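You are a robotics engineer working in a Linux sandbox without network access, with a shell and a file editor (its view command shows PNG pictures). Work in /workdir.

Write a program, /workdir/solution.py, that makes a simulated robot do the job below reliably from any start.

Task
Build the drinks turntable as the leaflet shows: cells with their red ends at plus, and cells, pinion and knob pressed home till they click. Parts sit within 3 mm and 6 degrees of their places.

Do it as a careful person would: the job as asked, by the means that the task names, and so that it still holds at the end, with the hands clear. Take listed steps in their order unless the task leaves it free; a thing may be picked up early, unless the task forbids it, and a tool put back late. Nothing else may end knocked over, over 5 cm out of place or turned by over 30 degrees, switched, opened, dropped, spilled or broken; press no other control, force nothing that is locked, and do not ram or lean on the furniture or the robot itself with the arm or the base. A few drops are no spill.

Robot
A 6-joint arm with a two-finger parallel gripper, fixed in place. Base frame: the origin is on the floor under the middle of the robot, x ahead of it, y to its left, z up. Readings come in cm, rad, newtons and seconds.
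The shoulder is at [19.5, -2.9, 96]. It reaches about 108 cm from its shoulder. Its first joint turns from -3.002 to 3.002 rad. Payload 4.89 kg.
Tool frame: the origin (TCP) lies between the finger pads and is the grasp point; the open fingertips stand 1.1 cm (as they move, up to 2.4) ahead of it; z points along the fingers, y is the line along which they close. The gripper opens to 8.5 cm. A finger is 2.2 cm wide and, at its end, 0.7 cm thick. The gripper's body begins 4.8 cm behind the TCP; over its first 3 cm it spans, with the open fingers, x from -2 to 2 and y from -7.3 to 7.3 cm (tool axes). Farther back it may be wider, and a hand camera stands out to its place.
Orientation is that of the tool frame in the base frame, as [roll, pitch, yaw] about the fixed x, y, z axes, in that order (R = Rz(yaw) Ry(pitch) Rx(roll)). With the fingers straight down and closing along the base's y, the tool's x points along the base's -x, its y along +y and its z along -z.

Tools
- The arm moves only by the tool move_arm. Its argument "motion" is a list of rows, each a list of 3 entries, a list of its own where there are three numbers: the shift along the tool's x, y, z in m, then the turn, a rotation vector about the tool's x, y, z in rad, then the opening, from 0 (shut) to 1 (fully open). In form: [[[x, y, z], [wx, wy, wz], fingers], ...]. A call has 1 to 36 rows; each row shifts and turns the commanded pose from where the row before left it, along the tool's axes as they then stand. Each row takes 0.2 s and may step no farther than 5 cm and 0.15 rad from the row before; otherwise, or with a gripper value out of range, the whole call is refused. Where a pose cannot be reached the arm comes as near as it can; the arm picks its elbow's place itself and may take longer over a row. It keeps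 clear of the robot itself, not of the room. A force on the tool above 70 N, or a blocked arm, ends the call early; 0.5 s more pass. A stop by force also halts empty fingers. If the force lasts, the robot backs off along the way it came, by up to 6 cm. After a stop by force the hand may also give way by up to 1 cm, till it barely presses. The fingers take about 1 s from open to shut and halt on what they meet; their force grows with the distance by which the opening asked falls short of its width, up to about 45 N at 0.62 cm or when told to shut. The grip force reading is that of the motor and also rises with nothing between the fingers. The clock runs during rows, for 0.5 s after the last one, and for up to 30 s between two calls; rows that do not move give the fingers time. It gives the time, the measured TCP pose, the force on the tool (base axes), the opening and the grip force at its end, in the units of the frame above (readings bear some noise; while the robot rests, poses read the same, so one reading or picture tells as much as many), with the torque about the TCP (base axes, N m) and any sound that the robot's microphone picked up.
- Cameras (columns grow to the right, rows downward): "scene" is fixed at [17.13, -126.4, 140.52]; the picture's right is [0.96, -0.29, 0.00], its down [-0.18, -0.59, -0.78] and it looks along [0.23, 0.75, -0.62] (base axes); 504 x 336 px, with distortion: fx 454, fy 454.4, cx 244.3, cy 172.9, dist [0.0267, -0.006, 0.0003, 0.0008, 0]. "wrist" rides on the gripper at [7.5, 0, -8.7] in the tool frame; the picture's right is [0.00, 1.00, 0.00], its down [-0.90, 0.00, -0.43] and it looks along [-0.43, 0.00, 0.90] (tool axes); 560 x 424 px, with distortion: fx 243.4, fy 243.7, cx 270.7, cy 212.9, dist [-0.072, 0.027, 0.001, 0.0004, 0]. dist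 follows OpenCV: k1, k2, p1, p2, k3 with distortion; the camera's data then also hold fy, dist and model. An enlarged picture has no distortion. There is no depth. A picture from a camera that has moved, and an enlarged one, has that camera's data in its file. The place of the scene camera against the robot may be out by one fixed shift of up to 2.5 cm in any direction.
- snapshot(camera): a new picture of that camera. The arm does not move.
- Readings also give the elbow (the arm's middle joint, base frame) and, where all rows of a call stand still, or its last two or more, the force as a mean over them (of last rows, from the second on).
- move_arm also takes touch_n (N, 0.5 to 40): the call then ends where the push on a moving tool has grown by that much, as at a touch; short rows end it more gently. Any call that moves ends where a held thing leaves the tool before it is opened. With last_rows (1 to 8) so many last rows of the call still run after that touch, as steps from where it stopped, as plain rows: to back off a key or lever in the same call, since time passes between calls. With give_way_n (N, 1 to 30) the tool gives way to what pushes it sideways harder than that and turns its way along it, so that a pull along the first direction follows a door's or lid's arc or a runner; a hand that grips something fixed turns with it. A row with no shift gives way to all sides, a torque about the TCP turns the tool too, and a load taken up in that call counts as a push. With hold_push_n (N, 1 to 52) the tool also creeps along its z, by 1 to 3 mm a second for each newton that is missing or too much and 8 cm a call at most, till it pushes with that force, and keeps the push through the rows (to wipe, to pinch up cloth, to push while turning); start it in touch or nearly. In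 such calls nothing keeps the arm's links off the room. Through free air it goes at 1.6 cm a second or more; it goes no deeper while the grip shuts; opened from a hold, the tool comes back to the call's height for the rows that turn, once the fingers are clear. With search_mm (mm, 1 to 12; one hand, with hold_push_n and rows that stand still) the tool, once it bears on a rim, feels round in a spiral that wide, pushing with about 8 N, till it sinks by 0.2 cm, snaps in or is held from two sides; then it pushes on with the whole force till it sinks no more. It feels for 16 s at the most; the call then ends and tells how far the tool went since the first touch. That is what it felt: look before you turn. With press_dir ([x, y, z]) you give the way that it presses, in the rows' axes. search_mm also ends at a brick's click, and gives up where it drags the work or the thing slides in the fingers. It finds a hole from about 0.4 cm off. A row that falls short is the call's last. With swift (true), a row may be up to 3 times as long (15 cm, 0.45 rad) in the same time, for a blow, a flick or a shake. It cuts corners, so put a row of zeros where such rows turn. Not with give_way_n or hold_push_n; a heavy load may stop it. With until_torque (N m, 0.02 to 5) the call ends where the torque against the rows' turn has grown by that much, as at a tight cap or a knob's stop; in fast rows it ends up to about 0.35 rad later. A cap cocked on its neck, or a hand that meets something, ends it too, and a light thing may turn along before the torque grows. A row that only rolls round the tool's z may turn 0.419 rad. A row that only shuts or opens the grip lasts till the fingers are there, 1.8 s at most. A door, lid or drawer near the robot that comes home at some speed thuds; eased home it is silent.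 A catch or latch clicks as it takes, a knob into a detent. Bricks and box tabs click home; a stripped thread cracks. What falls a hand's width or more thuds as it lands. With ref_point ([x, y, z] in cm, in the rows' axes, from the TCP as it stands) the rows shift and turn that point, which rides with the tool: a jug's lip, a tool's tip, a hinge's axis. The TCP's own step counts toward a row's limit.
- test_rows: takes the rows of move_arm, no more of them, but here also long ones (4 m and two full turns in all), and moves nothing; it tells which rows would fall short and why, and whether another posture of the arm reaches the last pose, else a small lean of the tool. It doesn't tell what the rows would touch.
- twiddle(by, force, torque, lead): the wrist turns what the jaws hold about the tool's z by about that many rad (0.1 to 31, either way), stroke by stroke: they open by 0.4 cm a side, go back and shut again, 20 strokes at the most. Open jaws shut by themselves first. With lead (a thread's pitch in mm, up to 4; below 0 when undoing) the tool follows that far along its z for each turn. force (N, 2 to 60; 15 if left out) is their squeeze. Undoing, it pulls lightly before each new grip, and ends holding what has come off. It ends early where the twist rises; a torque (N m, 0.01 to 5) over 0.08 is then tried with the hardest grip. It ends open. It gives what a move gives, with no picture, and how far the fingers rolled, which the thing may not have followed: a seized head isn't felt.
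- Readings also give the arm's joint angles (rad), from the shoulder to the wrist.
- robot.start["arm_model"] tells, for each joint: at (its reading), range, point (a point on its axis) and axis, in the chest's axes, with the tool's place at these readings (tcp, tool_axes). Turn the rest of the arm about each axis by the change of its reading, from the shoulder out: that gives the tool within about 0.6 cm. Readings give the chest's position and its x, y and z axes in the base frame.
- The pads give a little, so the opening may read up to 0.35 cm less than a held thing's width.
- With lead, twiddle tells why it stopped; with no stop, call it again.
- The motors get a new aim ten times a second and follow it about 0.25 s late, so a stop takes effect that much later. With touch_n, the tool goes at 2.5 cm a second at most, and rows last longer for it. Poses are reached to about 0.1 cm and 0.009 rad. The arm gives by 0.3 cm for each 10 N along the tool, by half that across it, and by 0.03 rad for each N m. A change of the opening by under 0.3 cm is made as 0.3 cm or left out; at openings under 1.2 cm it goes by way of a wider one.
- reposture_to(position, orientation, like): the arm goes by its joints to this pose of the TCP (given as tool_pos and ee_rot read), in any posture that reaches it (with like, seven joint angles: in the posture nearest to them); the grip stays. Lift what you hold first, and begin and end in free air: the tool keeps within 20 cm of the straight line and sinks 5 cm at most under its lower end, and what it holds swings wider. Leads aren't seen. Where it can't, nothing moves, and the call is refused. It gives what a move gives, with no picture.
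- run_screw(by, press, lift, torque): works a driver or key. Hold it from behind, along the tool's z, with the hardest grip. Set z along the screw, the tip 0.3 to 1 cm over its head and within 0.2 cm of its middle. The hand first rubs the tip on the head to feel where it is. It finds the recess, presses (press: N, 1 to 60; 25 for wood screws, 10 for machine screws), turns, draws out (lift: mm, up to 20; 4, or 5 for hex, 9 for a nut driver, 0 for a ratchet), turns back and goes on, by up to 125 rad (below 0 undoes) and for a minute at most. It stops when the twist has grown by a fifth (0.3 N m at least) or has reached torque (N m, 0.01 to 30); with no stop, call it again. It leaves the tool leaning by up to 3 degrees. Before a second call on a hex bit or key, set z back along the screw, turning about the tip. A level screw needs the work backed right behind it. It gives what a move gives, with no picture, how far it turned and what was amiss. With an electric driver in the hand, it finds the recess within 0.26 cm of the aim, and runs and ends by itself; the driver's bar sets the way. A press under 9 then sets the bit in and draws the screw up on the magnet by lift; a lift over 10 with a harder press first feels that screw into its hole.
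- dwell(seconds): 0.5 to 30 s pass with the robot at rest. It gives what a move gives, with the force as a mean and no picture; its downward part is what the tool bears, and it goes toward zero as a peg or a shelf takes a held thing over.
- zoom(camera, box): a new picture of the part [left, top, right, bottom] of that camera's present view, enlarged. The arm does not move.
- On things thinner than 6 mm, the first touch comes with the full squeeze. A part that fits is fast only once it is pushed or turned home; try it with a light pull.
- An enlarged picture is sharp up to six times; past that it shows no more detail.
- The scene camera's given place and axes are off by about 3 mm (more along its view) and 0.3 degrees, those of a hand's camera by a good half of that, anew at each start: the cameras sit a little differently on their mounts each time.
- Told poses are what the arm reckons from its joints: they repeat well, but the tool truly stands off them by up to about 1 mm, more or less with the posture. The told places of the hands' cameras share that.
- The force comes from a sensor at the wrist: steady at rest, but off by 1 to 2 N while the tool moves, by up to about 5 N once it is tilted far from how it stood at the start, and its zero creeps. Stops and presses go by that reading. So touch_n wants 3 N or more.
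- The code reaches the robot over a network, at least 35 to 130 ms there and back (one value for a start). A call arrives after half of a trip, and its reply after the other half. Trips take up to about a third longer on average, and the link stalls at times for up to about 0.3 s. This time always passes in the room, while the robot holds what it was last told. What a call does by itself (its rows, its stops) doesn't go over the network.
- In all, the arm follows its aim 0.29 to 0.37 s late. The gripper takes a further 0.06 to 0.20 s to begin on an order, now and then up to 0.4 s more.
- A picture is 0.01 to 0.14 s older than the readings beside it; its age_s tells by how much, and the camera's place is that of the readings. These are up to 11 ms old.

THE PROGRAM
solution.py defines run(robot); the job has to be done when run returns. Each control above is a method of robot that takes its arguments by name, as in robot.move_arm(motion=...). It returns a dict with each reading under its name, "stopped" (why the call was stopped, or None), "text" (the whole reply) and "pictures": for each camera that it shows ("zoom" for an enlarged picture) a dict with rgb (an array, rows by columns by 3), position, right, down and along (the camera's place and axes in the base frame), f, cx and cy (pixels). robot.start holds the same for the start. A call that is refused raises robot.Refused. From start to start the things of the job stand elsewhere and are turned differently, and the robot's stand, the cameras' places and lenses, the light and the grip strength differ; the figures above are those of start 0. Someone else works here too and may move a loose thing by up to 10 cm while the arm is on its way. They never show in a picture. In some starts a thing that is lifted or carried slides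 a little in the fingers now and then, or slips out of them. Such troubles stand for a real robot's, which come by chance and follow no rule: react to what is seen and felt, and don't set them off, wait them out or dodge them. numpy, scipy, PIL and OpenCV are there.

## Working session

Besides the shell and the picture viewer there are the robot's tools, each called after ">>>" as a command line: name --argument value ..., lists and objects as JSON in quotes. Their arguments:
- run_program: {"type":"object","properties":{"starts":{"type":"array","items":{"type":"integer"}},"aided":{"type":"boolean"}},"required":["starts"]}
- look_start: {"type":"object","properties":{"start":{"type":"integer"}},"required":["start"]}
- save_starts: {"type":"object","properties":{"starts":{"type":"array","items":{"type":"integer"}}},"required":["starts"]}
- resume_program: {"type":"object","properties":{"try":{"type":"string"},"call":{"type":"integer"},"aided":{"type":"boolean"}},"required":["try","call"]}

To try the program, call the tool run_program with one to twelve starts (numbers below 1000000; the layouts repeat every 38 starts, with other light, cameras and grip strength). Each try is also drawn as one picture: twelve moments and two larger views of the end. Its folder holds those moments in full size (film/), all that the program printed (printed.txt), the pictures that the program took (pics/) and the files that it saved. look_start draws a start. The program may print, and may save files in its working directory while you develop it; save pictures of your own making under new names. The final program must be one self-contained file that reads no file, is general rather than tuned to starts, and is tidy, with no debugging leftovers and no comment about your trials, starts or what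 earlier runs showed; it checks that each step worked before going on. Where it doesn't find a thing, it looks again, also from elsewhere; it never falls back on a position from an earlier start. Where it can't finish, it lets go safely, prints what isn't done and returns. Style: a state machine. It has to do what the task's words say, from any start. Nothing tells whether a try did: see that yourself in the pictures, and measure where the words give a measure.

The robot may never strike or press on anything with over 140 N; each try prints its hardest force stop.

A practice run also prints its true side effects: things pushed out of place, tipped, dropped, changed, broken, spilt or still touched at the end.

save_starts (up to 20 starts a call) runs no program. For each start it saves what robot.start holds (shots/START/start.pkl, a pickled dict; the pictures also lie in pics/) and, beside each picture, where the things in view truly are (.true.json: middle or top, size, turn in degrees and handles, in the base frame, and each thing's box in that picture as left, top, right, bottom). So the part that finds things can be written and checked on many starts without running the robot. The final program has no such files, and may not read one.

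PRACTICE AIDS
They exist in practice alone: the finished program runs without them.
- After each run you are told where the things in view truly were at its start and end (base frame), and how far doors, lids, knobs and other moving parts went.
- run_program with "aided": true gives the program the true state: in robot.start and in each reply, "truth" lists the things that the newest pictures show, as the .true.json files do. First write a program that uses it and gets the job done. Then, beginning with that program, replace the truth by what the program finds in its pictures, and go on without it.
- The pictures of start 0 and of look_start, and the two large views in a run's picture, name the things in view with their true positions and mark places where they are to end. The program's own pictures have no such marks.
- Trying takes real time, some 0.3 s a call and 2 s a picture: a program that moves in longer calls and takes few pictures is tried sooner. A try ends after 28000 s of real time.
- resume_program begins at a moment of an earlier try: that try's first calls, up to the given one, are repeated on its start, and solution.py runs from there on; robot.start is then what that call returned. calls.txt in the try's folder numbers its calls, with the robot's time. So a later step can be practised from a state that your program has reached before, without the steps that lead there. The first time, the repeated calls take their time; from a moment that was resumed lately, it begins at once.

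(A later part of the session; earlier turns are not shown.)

```bash
cd /workdir; cat src/c_view.py src/d_base.py
```

```text
# ---------------------------------------------------------------- pictures

DARK_LEVEL = 25


class View:
    """A picture with its camera's pose and lens."""

    def __init__(self, picture):
        self.rgb = np.ascontiguousarray(picture['rgb'])
        axes = np.column_stack([picture[k] for k in ('right', 'down', 'along')])
        self.told = Pose(picture['position'], Rotation.from_matrix(axes).as_matrix())
        self.camera = self.told
        self.tool = None
        self.opening = FULL_OPENING
        self.cast = np.zeros(3, np.float32)
        self.focal = np.array([picture['f'], picture.get('fy', picture['f'])], float)
        self.centre = np.array([picture['cx'], picture['cy']], float)
        self.dist = np.array(picture.get('dist', np.zeros(5)), float)
        self.size = np.array(self.rgb.shape[1::-1])

    def project(self, points):
        """Pixels of points in the base frame; far outside the picture for those out of view."""
        q = (np.asarray(points, float) - self.camera.p) @ self.camera.R
        depth = np.maximum(q[..., 2], 1e-3)
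        x, y = q[..., 0] / depth, q[..., 1] / depth
        if self.dist.any():
            k1, k2, p1, p2, k3 = self.dist
            r2 = np.minimum(x * x + y * y, 3.0)
            scale = 1 + r2 * (k1 + r2 * (k2 + r2 * k3))
            x, y = (x * scale + 2 * p1 * x * y + p2 * (r2 + 2 * x * x),
                    y * scale + p1 * (r2 + 2 * y * y) + 2 * p2 * x * y)
        return np.stack([x, y], -1) * self.focal + self.centre

    def inside(self, pixels, margin=0):
        return np.all((pixels >= margin) & (pixels <= self.size - 1 - margin), axis=-1)

    def rays(self, pixels):
        """The directions in which pixels look, in base axes."""
        pixels = np.asarray(pixels, float)
        lens = np.array([[self.focal[0], 0, self.centre[0]], [0, self.focal[1], self.centre[1]], [0, 0, 1]])
        xy = cv2.undistortPoints(pixels.reshape(-1, 1, 2), lens, self.dist).reshape(pixels.shape)
        return np.concatenate([xy, np.ones_like(xy[..., :1])], axis=-1) @ self.camera.R.T

    def on_plane(self, pixels, z):
        """The points at height z that pixels show."""
        rays = self.rays(pixels)
        return self.camera.p + rays * (z - self.camera.p[2]) / np.minimum(rays[..., 2:], -1e-3)

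    def sample(self, pixels, image=None):
        """The image's values at an array (rows, columns, 2) of pixels."""
        pixels = np.clip(pixels, -1e4, 1e4).astype(np.float32)
        return cv2.remap(self.rgb if image is None else image, pixels[..., 0], pixels[..., 1],
                         cv2.INTER_LINEAR, borderMode=cv2.BORDER_REPLICATE)

    def shrunk(self, factor):
        small = copy.copy(self)
        for cached in ('smooth', 'tones', 'brightness'):
            vars(small).pop(cached, None)
        small.rgb = cv2.resize(self.rgb, None, fx=1 / factor, fy=1 / factor, interpolation=cv2.INTER_AREA)
        small.focal, small.centre = self.focal / factor, (self.centre + 0.5) / factor - 0.5
        small.size = np.array(small.rgb.shape[1::-1])
        return small

    def seen_from(self, frame):
        """The same picture with its poses given in another frame."""
        view = copy.copy(self)
        view.camera, view.tool = frame.inverse() @ self.camera, frame.inverse() @ self.tool
        return view

    def colours(self, points):
        """The colours at an array (rows, columns, 3) of points: logarithms, without the cast."""
        return np.log(self.sample(self.project(points)).astype(np.float32) + 10) - self.cast

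    def scale_at(self, point):
        """Pixels to the centimetre at a point."""
        return self.focal[0] / max((point - self.camera.p) @ self.camera.axis, 1e-3)

    def smooth(self):
        return cv2.GaussianBlur(self.rgb.astype(np.float32), (0, 0), 0.8)

    def tones(self):
        """Colours on a scale on which an edge weighs much the same in light and in shade."""
        return np.log(self.smooth + DARK_LEVEL)

    def brightness(self):
        return self.tones.mean(axis=2)

    def behind_fingers(self, points):
        """Which of the points the hand hides from its own camera."""
        if self.tool is None:
            return np.zeros(np.shape(points)[:-1], bool)
        to_tool = self.tool.inverse()
        eye = to_tool(self.camera.p)
        rays = to_tool(points) - eye
        rays[np.abs(rays) < 1e-9] = 1e-9
        hidden = np.zeros(rays.shape[:-1], bool)
        for low, high in hand_boxes(self.opening):
            a, b = (low - eye) / rays, (high - eye) / rays
            enter, leave = np.minimum(a, b).max(axis=-1), np.maximum(a, b).min(axis=-1)
            hidden |= (enter < leave) & (enter < 1) & (leave > 0)
        return hidden


# ---------------------------------------------------------------- fitting outlines to edges

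EDGE_STEP = 0.5
EDGE_CONTRAST = 0.012


def polygon_outline(corners, spacing, trim=0.0):
    """Points and tangents along a chain of corners, without the last bit at each corner."""
    points, tangents = [], []
    for a, b in zip(corners[:-1], corners[1:]):
        a, b = np.array(a, float), np.array(b, float)
        length = np.linalg.norm(b - a) - 2 * trim
        count = max(1, round(length / spacing))
        direction = unit(b - a)
        points.append(a + direction * (trim + (np.arange(count)[:, None] + 0.5) * length / count))
        tangents.append(np.tile(direction, (count, 1)))
    return np.vstack(points), np.vstack(tangents)


def circle_outline(radius, z, spacing):
    count = int(np.clip(2 * np.pi * radius / spacing, 12, 160))
    a = (np.arange(count) + 0.5) * 2 * np.pi / count
    return (np.column_stack([radius * np.cos(a), radius * np.sin(a), np.full(count, z)]),
            np.column_stack([-np.sin(a), np.cos(a), np.zeros(count)]))


def joined(outlines):
    return tuple(np.vstack(column) for column in zip(*outlines))


def edge_strengths(view, pixels, normals, reach):
    """The strength of the edges met on a line across each outline point, and their offsets."""
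    steps = np.arange(-reach - 1, reach + 1.01, EDGE_STEP)
    line = pixels[:, None] + normals[:, None] * steps[:, None]
    along = normals[:, None, ::-1] * [1, -1]
    profile = sum(view.sample(line + k * along, view.smooth) for k in (-1.2, 0, 1.2)) / 3
    profile /= profile.mean(axis=1, keepdims=True) + DARK_LEVEL
    change = np.sqrt(np.mean((profile[:, 2:] - profile[:, :-2]) ** 2, axis=2)) / (2 * EDGE_STEP)
    return change, steps[1:-1]


def nearest_edges(view, pixels, normals, reach, contrast=EDGE_CONTRAST):
    """For each outline point the offset of the edge that suits it best, and that edge's weight."""
    change, steps = edge_strengths(view, pixels, normals, reach)
    left, middle, right = change[:, :-2], change[:, 1:-1], change[:, 2:]
    clear = np.where((middle >= left) & (middle > right), middle / (middle + 3 * contrast), 0)
    best = np.argmax(clear * np.exp(-0.5 * (steps[1:-1] / (0.8 * reach)) ** 2), axis=1)
    rows = np.arange(len(pixels))
    a, b, c = left[rows, best], middle[rows, best], right[rows, best]
    between = np.clip(0.5 * (a - c) / np.minimum(a - 2 * b + c, -1e-9), -0.5, 0.5)
    return steps[1:-1][best] + EDGE_STEP * between, np.where(b > contrast, clear[rows, best], 0)


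def drawn(view, pose, points, tangents):
    """An outline in the picture: the points that lie in it, their pixels and their normals."""
    pixels = view.project(pose(points))
    ahead = view.project(pose(points + 0.01 * tangents)) - pixels
    keep = view.inside(pixels, 3) & (np.linalg.norm(ahead, axis=1) > 1e-6)
    keep &= ~view.behind_fingers(pose(points))
    return points[keep], pixels[keep], unit(ahead[keep])[:, ::-1] * [1, -1]


def nudged(pose, motion):
    """A pose after a small shift and a small turn about its own place, in base axes."""
    return Pose(pose.p + motion[:3], turn(motion[3:]) @ pose.R)


def freedoms(shifts=(), turns=(), lever=(0, 0, 0)):
    """The small motions that a fit may use, as rows of a shift and a turn.

    lever: from the point that the turns are about to the pose's place.
    """
    return np.array([[*s, 0, 0, 0] for s in shifts] + [[*np.cross(t, lever), *t] for t in turns], float)


def tilting(pose):
    """The freedoms of a turned part: all but the spin about its axis."""
    return freedoms(np.eye(3), across(pose.axis))


SHIFTING = freedoms(np.eye(3)[:2])
SHIFTING_FREELY = freedoms(np.eye(3))
SLIDING = freedoms(np.eye(3)[:2], [UP])
STANDING = freedoms(np.eye(3), [UP])


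@dataclass
class Fit:
    pose: Pose
    support: float
    count: int


def best_fit(fits):
    return max(fits, key=lambda fit: fit.support, default=Fit(None, 0.0, 0))


def fit_outline(views, outline, pose, free, reaches, tight=1.0, contrast=EDGE_CONTRAST):
    """Moves a pose along its freedoms until outline(view, pose) lies on the views' edges.

    The support is the share of the outline that ends within tight pixels of an edge.
    """
    support, count = 0.0, 0
    for reach in reaches:
        rates, offsets, weights = [], [], []
        for view in views:
            points, pixels, normals = drawn(view, pose, *outline(view, pose))
            if len(points) == 0:
                continue
            offset, weight = nearest_edges(view, pixels, normals, reach, contrast)
            moved = [view.project(nudged(pose, 1e-4 * f)(points)) - pixels for f in free]
            rates.append(np.einsum('fnk,nk->nf', np.array(moved), normals) / 1e-4)
            offsets.append(offset)
            weights.append(weight)
        if sum(map(len, offsets)) < 12:
            return Fit(pose, 0.0, 0)
        rates, offsets, weights = np.vstack(rates), np.concatenate(offsets), np.concatenate(weights)
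        step = np.zeros(len(free))
        for spread in max(0.2 * reach, 0.5) * np.array([3, 2, 1.4, 1, 1, 1]):
            w = weights / (1 + ((offsets - rates @ step) / spread) ** 2) ** 2
            normal = rates.T @ (rates * w[:, None])
            damping = 1e-3 * np.diag(np.diag(normal)) + 10 * np.eye(len(free))
            step = np.linalg.solve(normal + damping, rates.T @ (w * offsets))
        pose = nudged(pose, step @ free)
        count = len(offsets)
        support = float(np.mean((np.abs(offsets - rates @ step) < tight) & (weights > 0)))
    return Fit(pose, support, count)


def edge_maps(view, blur):
    """For each of eight directions, how clearly an edge runs across it at each pixel."""
    tones = cv2.GaussianBlur(view.tones, (0, 0), blur)
    gx, gy = cv2.Sobel(tones, -1, 1, 0) / 8, cv2.Sobel(tones, -1, 0, 1) / 8
    strengths = np.array([np.sqrt(np.mean((gx * np.cos(a) + gy * np.sin(a)) ** 2, axis=2))
                          for a in np.arange(8, dtype=np.float32) * np.float32(np.pi / 8)])
    crosswise = np.roll(strengths, 4, axis=0)
    return (strengths - crosswise) / (strengths + crosswise + 0.06 / np.hypot(blur, 1))


def slide_outline(view, outline, poses, slack):
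    """Slides each pose up to slack cm sideways till its outline meets edges; the best come first."""
    view = view.shrunk(max(1.0, slack * view.scale_at(poses[0].p) / 20))
    reach = int(slack * view.scale_at(poses[0].p)) + 1
    maps = np.pad(edge_maps(view, 1.2), ((0, 0), (reach, reach), (reach, reach)))
    results = []
    for pose in poses:
        _, pixels, normals = drawn(view, pose, *outline(view, pose))
        directions = np.round(np.arctan2(normals[:, 1], normals[:, 0]) * 8 / np.pi).astype(int) % 8
        total = np.zeros((2 * reach + 1, 2 * reach + 1), np.float32)
        for (u, v), direction in zip(np.round(pixels).astype(int), directions):
            total += maps[direction, v:v + 2 * reach + 1, u:u + 2 * reach + 1]
        row, column = np.unravel_index(np.argmax(total), total.shape)
        pixel = view.project(pose.p) + [column - reach, row - reach]
        results.append((float(total.max()) / (len(pixels) + 10), Pose(view.on_plane(pixel, pose.p[2]), pose.R)))
    return [pose for _, pose in sorted(results, key=lambda item: -item[0])]
# ---------------------------------------------------------------- the turntable's base
# Its frame: the origin is the middle of the deck, x points to the plus marks, -y along the tab.

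DECK_HEIGHT = 2.8
DECK_RADIUS = 9.0
TAB_HALF_WIDTH = 2.6
TAB_END = 14.2
MARK_X, MARK_Y = 2.08, 6.71
KNOB_SEAT = np.array([0, -12.0, 0])


def flat_pose(p, heading):
    return Pose(p, turn(heading * UP))


@functools.cache
def marks_outline():
    long, short = 0.52, 0.135
    arm = np.array([[short, -short, 0], [long, -short, 0], [long, short, 0], [short, short, 0]])
    plus = joined(polygon_outline(arm @ turn(k * np.pi / 2 * UP).T, 0.08, 0.06) for k in range(4))
    minus = polygon_outline([[-0.51, -0.125, 0], [0.51, -0.125, 0], [0.51, 0.125, 0],
                             [-0.51, 0.125, 0], [-0.51, -0.125, 0]], 0.08, 0.06)
    return joined((points + [side * MARK_X, end * MARK_Y, 0], tangents)
                  for side, (points, tangents) in ((1, plus), (-1, minus)) for end in (1, -1))


def silhouette(view, pose, points, tangents):
    """Edges of the base against the table: its foot on the camera's side, its top beyond."""
    facing = np.sum(np.cross(tangents, UP) * (pose.inverse()(view.camera.p) - points), axis=1) > 0
    return points + np.where(facing, -DECK_HEIGHT + 0.05, -0.1)[:, None] * UP, tangents


def tab_silhouette(view, pose):
    w = TAB_HALF_WIDTH
    corners = [[-w, -9.5, 0], [-w, -TAB_END, 0], [w, -TAB_END, 0], [w, -9.5, 0]]
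    return silhouette(view, pose, *polygon_outline(corners, 0.2, 0.5))


def base_silhouette(view, pose):
    points, tangents = circle_outline(DECK_RADIUS - 0.03, 0, 0.5)
    beside_tab = (points[:, 1] > 0) | (np.abs(points[:, 0]) > TAB_HALF_WIDTH + 0.8)
    return joined([silhouette(view, pose, points[beside_tab], tangents[beside_tab]), tab_silhouette(view, pose)])


@functools.cache
def base_points():
    """Points on the tops of the deck, the tab and all that stands on them."""
    def top(x0, x1, y0, y1, z, spacing=0.3):
        x, y = np.meshgrid(*(np.linspace(a, b, int((b - a) / spacing) + 2) for a, b in ((x0, x1), (y0, y1))))
        return np.column_stack([x.ravel(), y.ravel(), np.full(x.size, z)])

    deck = top(-9, 9, -9, 9, 0, 0.7)
    tops = [deck[np.hypot(deck[:, 0], deck[:, 1]) < DECK_RADIUS],
            top(-TAB_HALF_WIDTH, TAB_HALF_WIDTH, -TAB_END, -8.5, 0, 0.7)]
    holder = np.vstack([top(1.6, 2.2, 3.65, 5.75, 1.1), top(2.6, 2.8, 4.2, 5.2, 1.65)])
    tops += [holder * [x, y, 1] for x in (1, -1) for y in (1, -1)]
    fork = np.vstack([top(5.67, 6.02, -0.73, 0.73, 2.07), top(7.56, 7.91, -0.73, 0.73, 2.07)])
    tops += [fork @ turn((heading + np.pi / 4) * UP).T for heading in headings(4)]
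    shafts = ((0, 0, 0.39, 1.92), (3.5, 0, 0.3, 1.4), (6, 0, 0.25, 1.18), (0, -12, 0.3, 1.08))
    return np.vstack(tops + [top(x - r, x + r, y - r, y + r, z) for x, y, r, z in shafts])


def grid(centre, half, spacing):
    """Points (rows, columns, 3) on a level square round a centre."""
    steps = np.arange(-half, half + spacing / 2, spacing)
    x, y = np.meshgrid(steps, steps, indexing='ij')
    return np.asarray(centre, float) + np.stack([x, y, np.zeros_like(x)], -1)


def strongest(points, scores, apart, count):
    """The best-scoring points that lie at least a given distance apart."""
    scores, picked = scores.copy(), []
    while len(picked) < count and len(scores) and scores.max() > 0:
        best = np.argmax(scores)
        picked.append((points[best], float(scores[best])))
        scores[np.linalg.norm(points[:, :2] - points[best, :2], axis=1) < apart] = 0
    return picked


def dark_disc_scores(view, centres, radius, height, margin):
    """How well a dark disc whose top lies at each of the centres stands out from its ground."""
    scores = np.zeros(len(centres))
    normals = np.array([level(a) for a in headings(32)])
    seen = np.nonzero(view.inside(view.project(centres)))[0]
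    for part in np.array_split(seen, len(seen) // 8000 + 1) if len(seen) else []:
        c = centres[part, None]
        facing = np.sum((view.camera.p - c) * normals, axis=2) > radius
        drop = facing[..., None] * height * UP
        outer = view.project(c - drop + normals * (radius + margin))
        inner = view.project(c - drop + normals * (radius - margin))
        ground = view.sample(outer, view.brightness)
        step = np.minimum(ground - view.sample(inner, view.brightness),
                          ground - view.sample(view.project(c + normals * 0.7 * radius), view.brightness))
        scores[part] = np.mean(np.clip(step / 0.4, -0.5, 1) * view.inside(outer), axis=1)
    return scores


def tab_heading(view, centre):
    """The base's heading from where its dark tab sticks out, and how clearly it does."""
    axes = np.array([turn(heading * UP) for heading in headings(180)])

    def tone(xs, ys):
        points = np.array([[x, y, 0] for x in xs for y in ys])
        return view.sample(view.project(centre + np.einsum('hij,nj->hni', axes, points)), view.brightness)

    tab = np.quantile(tone((-2, -1, 1, 2), (-10, -11, -12.5, -13.5)), 0.8, axis=1)
    beside = np.mean(tone((-6, -4.5, -3.4, 3.4, 4.5, 6), (-10.5, -12, -13.5)), axis=1)
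    best = np.argmax(beside - tab)
    return headings(180)[best], float((beside - tab)[best])


def base_candidates(view, centres, spacing):
    """Rough poses of the base in a picture, the likeliest first."""
    scores = dark_disc_scores(view, centres, DECK_RADIUS, DECK_HEIGHT, max(0.5, 0.8 * spacing))
    found = []
    for centre, score in strongest(centres, scores, 8, 5):
        heading, clearness = tab_heading(view, centre)
        if score > 0.35:
            found.append((score + np.clip(clearness, 0, 0.4), flat_pose(centre, heading)))
    return [pose for _, pose in sorted(found, key=lambda item: -item[0])]


def lightness_of_marks(view, pose, shifts, every=1):
    """For each shift of the base, how much lighter than the deck the marks are at their edges."""
    points, tangents = (column[::every] for column in marks_outline())
    inner, outer = (view.project(pose(points + out * np.cross(tangents, UP)) + shifts[:, None])
                    for out in (-0.09, 0.15))
    return view.sample(inner, view.tones[..., 0]) - view.sample(outer, view.tones[..., 0])


def refit_marks(view, pose, free=SHIFTING, tight=1.5):
    """The base's pose, moved onto those of its marks that show. Only light marks support it."""
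    reach = 0.22 * view.scale_at(pose.p)
    fit = fit_outline([view], lambda *_: marks_outline(), pose, free, [reach, reach / 2, 2.5, 2], tight)
    points = fit.pose(marks_outline()[0])
    shown = view.inside(view.project(points), 3) & ~view.behind_fingers(points)
    lighter = lightness_of_marks(view, fit.pose, np.zeros((1, 3)))[0] > 0.12
    return Fit(fit.pose, min(fit.support, lighter[shown].sum() / max(shown.sum(), 1)), fit.count)


def fit_marks(view, pose):
    """The base's exact pose from the plus and minus marks on its deck."""
    shifts, sight = grid([0, 0, 0], 0.6, 0.06).reshape(-1, 3), unit(view.camera.p - pose.p)
    fit = Fit(pose, 0.0, 0)
    for lift in (0, 0.5, -0.5, 1.0, -1.0):
        guesses = [pose.turned(spin * UP, pose.p).shifted(lift * sight) for spin in np.arange(-0.07, 0.071, 0.00875)]
        scores = np.array([np.clip(lightness_of_marks(view, guess, shifts, 3), -0.25, 0.25).mean(axis=1)
                           for guess in guesses])
        spin, shift = np.unravel_index(scores.argmax(), scores.shape)
        fit = best_fit([fit, refit_marks(view, guesses[spin].shifted(shifts[shift]), STANDING, 1.0)])
        if fit.support > 0.8:
            break
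    return fit


def fit_tab(view, pose):
    """The base's pose from the outline of its tab, for when the platter hides the marks."""
    tab = pose(KNOB_SEAT)
    guesses = [pose.turned(spin * UP, tab) for spin in np.arange(-0.15, 0.16, 0.03)]
    pose = slide_outline(view, tab_silhouette, guesses, 1.5)[0]
    scale = view.scale_at(tab)
    return fit_outline([view], tab_silhouette, pose, SLIDING, [0.2 * scale, 0.12 * scale, 4, 4], 0.06 * scale)


def refit_knob_shaft(view, pose):
    """The base's pose, shifted onto the bright bevel of the knob's shaft."""
    bevel = joined([circle_outline(0.3, 0.97, 0.04), circle_outline(0.2, 1.08, 0.04)])
    shaft = slide_outline(view, lambda *_: bevel, [pose @ Pose(KNOB_SEAT)], 0.3)[0]
    scale = view.scale_at(shaft.p)
    fit = fit_outline([view], lambda *_: bevel, shaft, SHIFTING, [0.04 * scale, 0.03 * scale, 2, 2], 1.5)
    return Fit(fit.pose @ Pose(-KNOB_SEAT), fit.support, fit.count)
```

```bash
cd /workdir; cat src/e_shapes.py src/f_eyes.py src/g_finder.py
```

```text
# ---------------------------------------------------------------- the loose parts' shapes


class Shape:
    """A solid turned about its z axis.

    profile: (radius, z) from bottom to top. lines: the circles that show as lines on it.
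    teeth: their count, root radius, tip radius and height, for a gear.
    """

    def __init__(self, profile, lines, teeth=None, spacing=0.1):
        self.profile = np.array(profile, float)
        self.lines = lines
        self.teeth = teeth
        self.spacing = spacing
        self.radius = teeth[2] if teeth else self.profile[:, 0].max()
        self.bottom, self.top = self.profile[0, 1], self.profile[-1, 1]
        self.middle = np.array([0, 0, (self.bottom + self.top) / 2])
        self.size = float(np.hypot(self.radius, (self.top - self.bottom) / 2))

    def points(self):
        """Points on the solid's surface."""
        spacing = 4 * self.spacing
        corners = np.insert(self.profile, 1, 0, axis=1)
        rings = np.vstack([polygon_outline(corners, spacing)[0], corners])
        rims = [(self.radius, 0, self.teeth[3])] if self.teeth else []
        return np.vstack([circle_outline(r, z, spacing)[0] for r, _, z in [*rings, *rims]])

    def hides(self, points, eye):
        """Which of the points the solid hides from the eye; all in its own frame."""
        steps = np.geomspace(0.05, 2 * self.size, 28)[:, None, None]
        way = points + steps * unit(eye - points)
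        heights = self.profile[:, 1] + 1e-4 * np.arange(len(self.profile))
        radius = np.interp(way[..., 2], heights, self.profile[:, 0], left=0, right=0)
        within = (way[..., 2] > self.bottom + 0.01) & (way[..., 2] < self.top - 0.01)
        return np.any(within & (np.hypot(way[..., 0], way[..., 1]) < radius - 0.012), axis=0)

    def silhouette(self, eye):
        """The lines along which the solid's surface turns away from the eye."""
        a, b = self.profile[:-1], self.profile[1:]
        normals = unit((b - a)[:, ::-1] * [1, -1])
        far, heading = np.hypot(*eye[:2]), heading_of(eye)
        pieces = []
        for (r0, z0), (r1, z1), (out, up) in zip(a, b, normals):
            toothed = self.teeth and z1 <= self.teeth[3]
            cosine = (out * r0 - up * (eye[2] - z0)) / max(out * far, 1e-6)
            if abs(cosine) < 1 and np.hypot(r1 - r0, z1 - z0) > 0.3 and not toothed:
                for side in (1, -1):
                    radial = level(heading + side * np.arccos(cosine))
                    pieces.append(polygon_outline([r0 * radial + z0 * UP, r1 * radial + z1 * UP], self.spacing))
        for (r, z), before, after in zip(b[:-1], normals[:-1], normals[1:]):
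            if (r, z) not in self.lines and not (self.teeth and z <= self.teeth[3]):
                points, tangents = circle_outline(r, z, self.spacing)
                reach = np.column_stack([points[:, :2] @ eye[:2] / r - r, np.full(len(points), eye[2] - z)])
                edge = (reach @ before) * (reach @ after) < 0
                pieces.append((points[edge], tangents[edge]))
        return pieces

    def teeth_outline(self):
        """The teeth's edges on the gear's upper face, and their tips on its lower face."""
        count, root, tip, height = self.teeth
        next_root = turn(2 * np.pi / count * UP) @ [root, -0.075, height]
        tooth = [polygon_outline([[root, -0.075, height], [tip, -0.04, height], [tip, 0.04, height],
                                  [root, 0.075, height], next_root], 1.0),
                 polygon_outline([[tip, -0.04, 0], [tip, 0.04, 0]], 1.0)]
        points, tangents = joined(tooth)
        turns = [turn(heading * UP) for heading in headings(count)]
        return joined((points @ t.T, tangents @ t.T) for t in turns)

    def outline(self, view, pose, teeth=True):
        """The visible lines of the solid, as points and tangents in its own frame."""
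        eye = pose.inverse()(view.camera.p)
        pieces = self.silhouette(eye) + [circle_outline(r, z, self.spacing) for r, z in self.lines]
        if self.teeth and teeth:
            points, tangents = self.teeth_outline
            facing = np.sum(unit(points[:, :2]) * unit(eye - points)[:, :2], axis=1)
            shown = (points[:, 2] > 0) | (facing > 0.25)
            if eye[2] < 0:
                points = points * [1, 1, -1] + self.teeth[3] * UP
            pieces.append((points[shown], tangents[shown]))
        points, tangents = joined(pieces)
        shown = ~self.hides(points, eye)
        return points[shown], tangents[shown]

    def plain_outline(self, view, pose):
        return self.outline(view, pose, teeth=False)


class Dish(Shape):
    """A flat cylinder with a thin rim round a sunken mat."""

    def __init__(self, radius, height, inner, mat):
        super().__init__([(0, 0), (radius, 0), (radius, height), (0, height)],
                         [(radius, height), (inner, height)], spacing=0.3)
        self.inner, self.mat = inner, mat
        x, y, z = self.points.T
        z[(z > mat[1]) & (np.hypot(x, y) < inner)] = mat[1]

    def mat_outline(self, view, pose):
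        eye = pose.inverse()(view.camera.p)
        points, tangents = circle_outline(*self.mat, self.spacing)
        at_rim = points + (eye - points) * (self.top - self.mat[1]) / max(eye[2] - self.mat[1], 0.1)
        shown = np.hypot(at_rim[:, 0], at_rim[:, 1]) < self.inner - 0.1
        return points[shown], tangents[shown]

    def outline(self, view, pose, teeth=True):
        return joined([super().outline(view, pose), self.mat_outline(view, pose)])


def gear_shape(count, hub, height, bore):
    root, tip, face, bevel = 0.05 * count - 0.1, 0.05 * count + 0.088, 0.8, 0.15
    top = [(hub, height - bevel), (hub - bevel, height)]
    return Shape([(0, 0), (root, 0), (root, face), (hub, face), *top, (0, height)],
                 [*top, (bore, height), (hub, face), (bore, 0)], (count, root, tip, face))


PINION_SHAPE = gear_shape(22, 0.70, 2.0, 0.28)
BLUE_SHAPE = gear_shape(28, 0.75, 2.0, 0.33)
LARGE_SHAPE = gear_shape(42, 1.00, 2.5, 0.435)
KNOB_SHAPE = Shape([(0, 0), (1.18, 0), (1.2, 0.03), (1.2, 1.85), (1.189, 1.907), (1.156, 1.956),
                    (1.107, 1.989), (1.05, 2.0), (0, 2.0)], [(0.32, 0)])
CELL_SHAPE = Shape([(0, -2.51), (0.66, -2.51), (0.727, -2.44), (0.727, 2.35), (0.7, 2.385), (0.25, 2.385),
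                    (0.25, 2.52), (0, 2.52)], [(0.727, 0.93), (0.25, 2.52)])
ROLLER_SHAPE = Shape([(0, -1.3), (0.3, -1.3), (0.3, -0.65), (0.95, -0.65), (1.05, -0.55), (1.05, 0.55),
                      (0.95, 0.65), (0.3, 0.65), (0.3, 1.3), (0, 1.3)], [])
PLATTER_SHAPE = Dish(9.0, 3.2, 8.665, (7.94, 2.04))


def fit_shape(views, shape, pose, free, slack):
    """Fits a shape that lies within about slack cm of the pose."""
    scale = views[-1].scale_at(pose.p)
    tight = max(1.0, scale * (0.015 if len(views) == 1 else 0.04))
    fine = max(3, 1.5 * tight)
    coarse = [r for r in slack * scale * np.array([1, 0.6, 0.35]) if r > fine] + [fine]
    pose = fit_outline(views, shape.plain_outline, pose, free, coarse).pose
    if shape.teeth:
        pose = best_tooth_phase(views[-1], shape, pose)
        free = np.vstack([free, freedoms(turns=[pose.axis])])
    return fit_outline(views, shape.outline, pose, free, [fine] * 3 + [max(2, 1.3 * tight)], tight)


def refit_shape(views, shape, fit, free):
    """A fit or, where it has caught on the wrong edges, a better one from starts round about it."""
    start = fit.pose
    for heading in headings(6):
        if fit.count and fit.support < 0.8:
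            fit = best_fit([fit, fit_shape(views, shape, start.shifted(0.17 * level(heading)), free, 0.15)])
    return fit


def best_tooth_phase(view, shape, pose):
    def score(turned):
        _, pixels, normals = drawn(view, turned, *shape.outline(view, turned))
        if len(pixels) == 0:
            return 0
        strength = edge_strengths(view, pixels, normals, 1.5)[0].max(axis=1)
        return np.mean(strength / (strength + 3 * EDGE_CONTRAST))

    pitch = 2 * np.pi / shape.teeth[0]
    return max((Pose(pose.p, pose.R @ turn(k * pitch * UP)) for k in np.arange(-0.5, 0.5, 1 / 12)), key=score)
# ---------------------------------------------------------------- the hand's camera

FREE_SIGHT = 0.18


class Eyes:
    """Aims the hand's camera, takes pictures and learns how the camera really sits.

    The camera's told pose is the tool's pose, then the mount, then a drift in base axes.
    """

    def __init__(self, robot, arm):
        self.robot, self.arm = robot, arm
        self.lens = robot.start['pictures']['wrist']
        self.mount = arm.pose.inverse() @ View(self.lens).told
        self.drift = Pose(np.zeros(3))
        self.seat = self.mount
        self.cast = np.zeros(3, np.float32)
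        self.pairs = []

    def seated(self, view):
        """Gives a view its tool pose and its camera's true pose."""
        view.tool = Pose(view.told.p - self.drift.p, self.drift.R.T @ view.told.R) @ self.mount.inverse()
        view.camera = view.tool @ self.seat
        return view

    def taken(self, picture):
        view = View(picture)
        view.opening, view.cast = self.arm.opening, self.cast
        self.pairs.append((self.arm.pose, view.told))
        return self.seated(view)

    def viewpoint(self, target, distance, swivel=0.0, slant=0.0, aside=FREE_SIGHT):
        """A tool pose within reach from which the camera sees the target clear of the fingers.

        The camera lies swivel rad round from the robot's side and looks down at aside + slant.
        """
        kinematics = self.arm.kinematics
        axes = hand_down(kinematics.towards_robot(target) + swivel, -slant)
        sight = axes @ [-np.sin(aside), 0, np.cos(aside)]
        return kinematics.leaned(Pose(target - distance * sight - axes @ self.seat.p, axes), target, 1.2)

    def whole(self):
        return self.taken(self.robot.snapshot(camera='wrist')['pictures']['wrist'])

    def enlarged(self, target, radius):
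        """An enlarged picture that holds a ball round the target."""
        frame = View(self.lens)
        frame.camera = self.arm.pose @ self.seat
        sideways = frame.camera.R.T[:2]
        corners = frame.project(target + radius * np.vstack([sideways, -sideways]))
        share = np.clip(np.max(np.ptp(corners, axis=0) / frame.size), 1 / 6, 0.98)
        half = share * frame.size / 2
        middle = np.clip((corners.min(axis=0) + corners.max(axis=0)) / 2, half, frame.size - half)
        box = [float(v) for v in (*(middle - half), *(middle + half))]
        return self.taken(self.robot.zoom(camera='wrist', box=box)['pictures']['zoom'])

    def learn_drift(self):
        """Splits the told camera poses seen so far into a mount and a drift."""
        def unpack(x):
            return self.mount @ Pose(x[:3], turn(x[3:6])), Pose(x[6:9], turn(x[9:]))

        def misses(x):
            mount, drift = unpack(x)
            rows = [x[6:9] / 0.3, x[9:] / 0.01]
            for tool, told in self.pairs:
                camera = tool @ mount
                rows += [(camera.p + drift.p - told.p) / 0.015,
                         rotvec_of(drift.R @ camera.R @ told.R.T) / 0.0005]
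            return np.concatenate(rows)

        self.mount, self.drift = unpack(least_squares(misses, np.zeros(12), loss='soft_l1').x)

    def learn_cast(self, view, base):
        """Takes the base's deck for grey."""
        deck = np.median((view.colours(base(grid([0, 0, 0], 5, 0.5))) + view.cast).reshape(-1, 3), axis=0)
        self.cast = deck - deck.mean()

    def calibrate(self, sightings):
        """Finds the camera's true seat from several (view, base pose) of the base at rest.

        Returns the base's pose and how many pixels the marks miss their edges by.
        """
        data = []
        for view, pose in sightings:
            points, pixels, normals = drawn(view, pose, *marks_outline())
            offsets, weights = nearest_edges(view, pixels, normals, 2.0)
            good = weights > 0
            data.append((view, points[good], (pixels + normals * offsets[:, None])[good], normals[good]))
        self.learn_drift()
        self.learn_cast(*sightings[0])

        def adopt(x):
            self.seat = self.mount @ Pose(x[:3], turn(x[3:6]))
            return nudged(sightings[0][1], x[6:] @ STANDING)

        def misses(x):
            base = adopt(x)
            rows = [x[:3] / 0.2, x[3:6] / 0.004]
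            for view, points, pixels, normals in data:
                rows.append(np.sum((self.seated(view).project(base(points)) - pixels) * normals, axis=1) / 3)
            return np.concatenate(rows)

        solved = least_squares(misses, np.zeros(10), x_scale=[1] * 3 + [0.02] * 3 + [1] * 3 + [0.05])
        return adopt(solved.x), 3 * float(np.sqrt(np.mean(solved.fun[6:] ** 2)))
# ---------------------------------------------------------------- finding parts by colour

MAP_STEP = 0.2
RED = (5, 16, 0.35)
ORANGE = (52, 11, 0.42)
BRASS = (75, 13, 0.25)
GEAR_BLUE = (228, 16, 0.25)
CELL_BLUE = (212, 16, 0.25)


def tints(tones):
    """Red over green and green over blue."""
    return tones[..., :2] - tones[..., 1:]


def colour_share(tint, colour):
    """How well tints match a colour, given as its hue, the hue's spread and its least strength."""
    hue, spread, least = colour
    off = np.degrees(wrap(np.arctan2(tint[..., 1], tint[..., 0]) - np.radians(hue)))
    return np.clip((np.linalg.norm(tint, axis=-1) - least) / 0.2, 0, 1) * np.exp(-0.5 * (off / spread) ** 4)


def ring_mean(image, inner, outer):
    steps = MAP_STEP * np.arange(-int(outer / MAP_STEP), int(outer / MAP_STEP) + 1)
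    radius = np.hypot(*np.meshgrid(steps, steps))
    kernel = ((radius >= inner) & (radius <= outer)).astype(np.float32)
    return cv2.filter2D(image.astype(np.float32), -1, kernel / kernel.sum())


class TableMap:
    """A picture laid out flat on a grid of points on the ground, with a score for each kind of part.

    hides(points, eye) tells which points something stands in front of.
    """

    def __init__(self, view, points, hides):
        self.view, self.points = view, points
        coarse = points[::4, ::4] + UP
        clear = view.inside(view.project(coarse), 4) & ~view.behind_fingers(coarse)
        clear &= (unit(view.camera.p - coarse)[..., 2] > 0.55) & ~hides(coarse, view.camera.p)
        clear = cv2.erode(clear.astype(np.uint8), np.ones((3, 3), np.uint8))
        self.seen = np.kron(clear, np.ones((4, 4)))[:len(points), :len(points)] > 0
        self.tint = tints(self.tones_at(1.1))

    def tones_at(self, height):
        return self.view.colours(self.points + height * UP)

    def spot(self, colour, inner, outer):
        share = colour_share(self.tint, colour)
        return ring_mean(share, 0, inner) - ring_mean(share, outer, outer + 0.8)

    def knob(self):
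        return self.spot(RED, 1.15, 1.7) - 4 * ring_mean(colour_share(self.tint, CELL_BLUE), 0, 1.8)

    def blue_gear(self):
        return self.spot(GEAR_BLUE, 1.3, 1.9) - 2 * ring_mean(colour_share(self.tint, RED), 0, 2.2)

    def pinion(self):
        return self.spot(BRASS, 1.05, 1.6)

    def roller(self):
        return self.spot(ORANGE, 0.7, 1.6)

    def cell(self):
        """Red beside blue; the score peaks at the cell's middle."""
        red, blue = (ring_mean(colour_share(self.tint, c), 0, 0.5) for c in (RED, CELL_BLUE))
        best = np.zeros_like(red)
        for heading in headings(36):
            def at(image, along):
                return np.roll(image, np.round(-along * level(heading)[:2] / MAP_STEP).astype(int), (0, 1))

            parts = [at(red, 1.7), at(blue, 0.2), at(blue, -1.8)]
            best = np.maximum(best, 0.5 * (np.min(parts, axis=0) + np.mean(parts, axis=0)))
        return best

    def large_gear(self):
        """A dark bore in a cream disc that is lighter and warmer than its ground, or glaring white."""
        top, disc = self.tones_at(2.5).mean(axis=2), self.tones_at(0.8)
        bore = ring_mean(top, 0.55, 0.9) - ring_mean(top, 0, 0.3)
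        cream = disc.mean(axis=2) + 2 * np.minimum(tints(disc)[..., 1], 0.1)
        glare = disc.mean(axis=2) > np.log(250)
        step = ring_mean(cream + 0.1 * glare, 1.3, 1.9) - ring_mean(cream, 2.3, 2.9)
        plain = np.linalg.norm(ring_mean(tints(disc), 0, 1.9), axis=2) < 0.2
        return plain * np.sqrt(np.clip(bore / 0.6, 0, 1) * np.clip(step / 0.3, 0, 1))

    def platter(self):
        """A dark mat inside a lighter ring."""
        light = self.tones_at(2.0).mean(axis=2)
        dark = np.clip((np.median(light[self.seen]) - light) / 0.9, 0, 1) if self.seen.any() else 0 * light
        return ring_mean(dark, 6.8, 7.6) - ring_mean(dark, 8.1, 8.6) / 2 - ring_mean(dark, 9.5, 10.5) / 2

    def plainness(self):
        """One on bare ground, below zero at an edge."""
        tones = cv2.GaussianBlur(self.tones_at(0), (0, 0), 1.2)
        return 1 - cv2.morphologyEx(tones, cv2.MORPH_GRADIENT, np.ones((5, 5), np.uint8)).max(axis=2) / 0.1


def mean_score(maps, scorer):
    """A score averaged over the maps that show each point; zero where none does."""
    return sum(scorer(m) * m.seen for m in maps) / np.maximum(sum(m.seen.astype(float) for m in maps), 1)


def spots(maps, scorer, apart, least):
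    """The places (point, score) where the maps agree on a part, the likeliest first."""
    scores = cv2.GaussianBlur(mean_score(maps, scorer), (0, 0), 1.0).ravel()
    keep = scores > least
    return strongest(maps[0].points.reshape(-1, 3)[keep], scores[keep], apart, 10)


def redness_ahead(view, pose):
    """Above zero where a cell at this pose shows red at its front end and blue at its back."""
    steps = np.linspace(1.2, 2.1, 5)[:, None] * pose.axis
    beside = np.linspace(-0.4, 0.4, 5)[:, None, None] * np.cross(pose.axis, unit(view.camera.p - pose.p))
    front, back = (tints(view.colours(pose.p + side * steps + beside))[..., 0] for side in (1, -1))
    return min(front.mean(), -back.mean())
```

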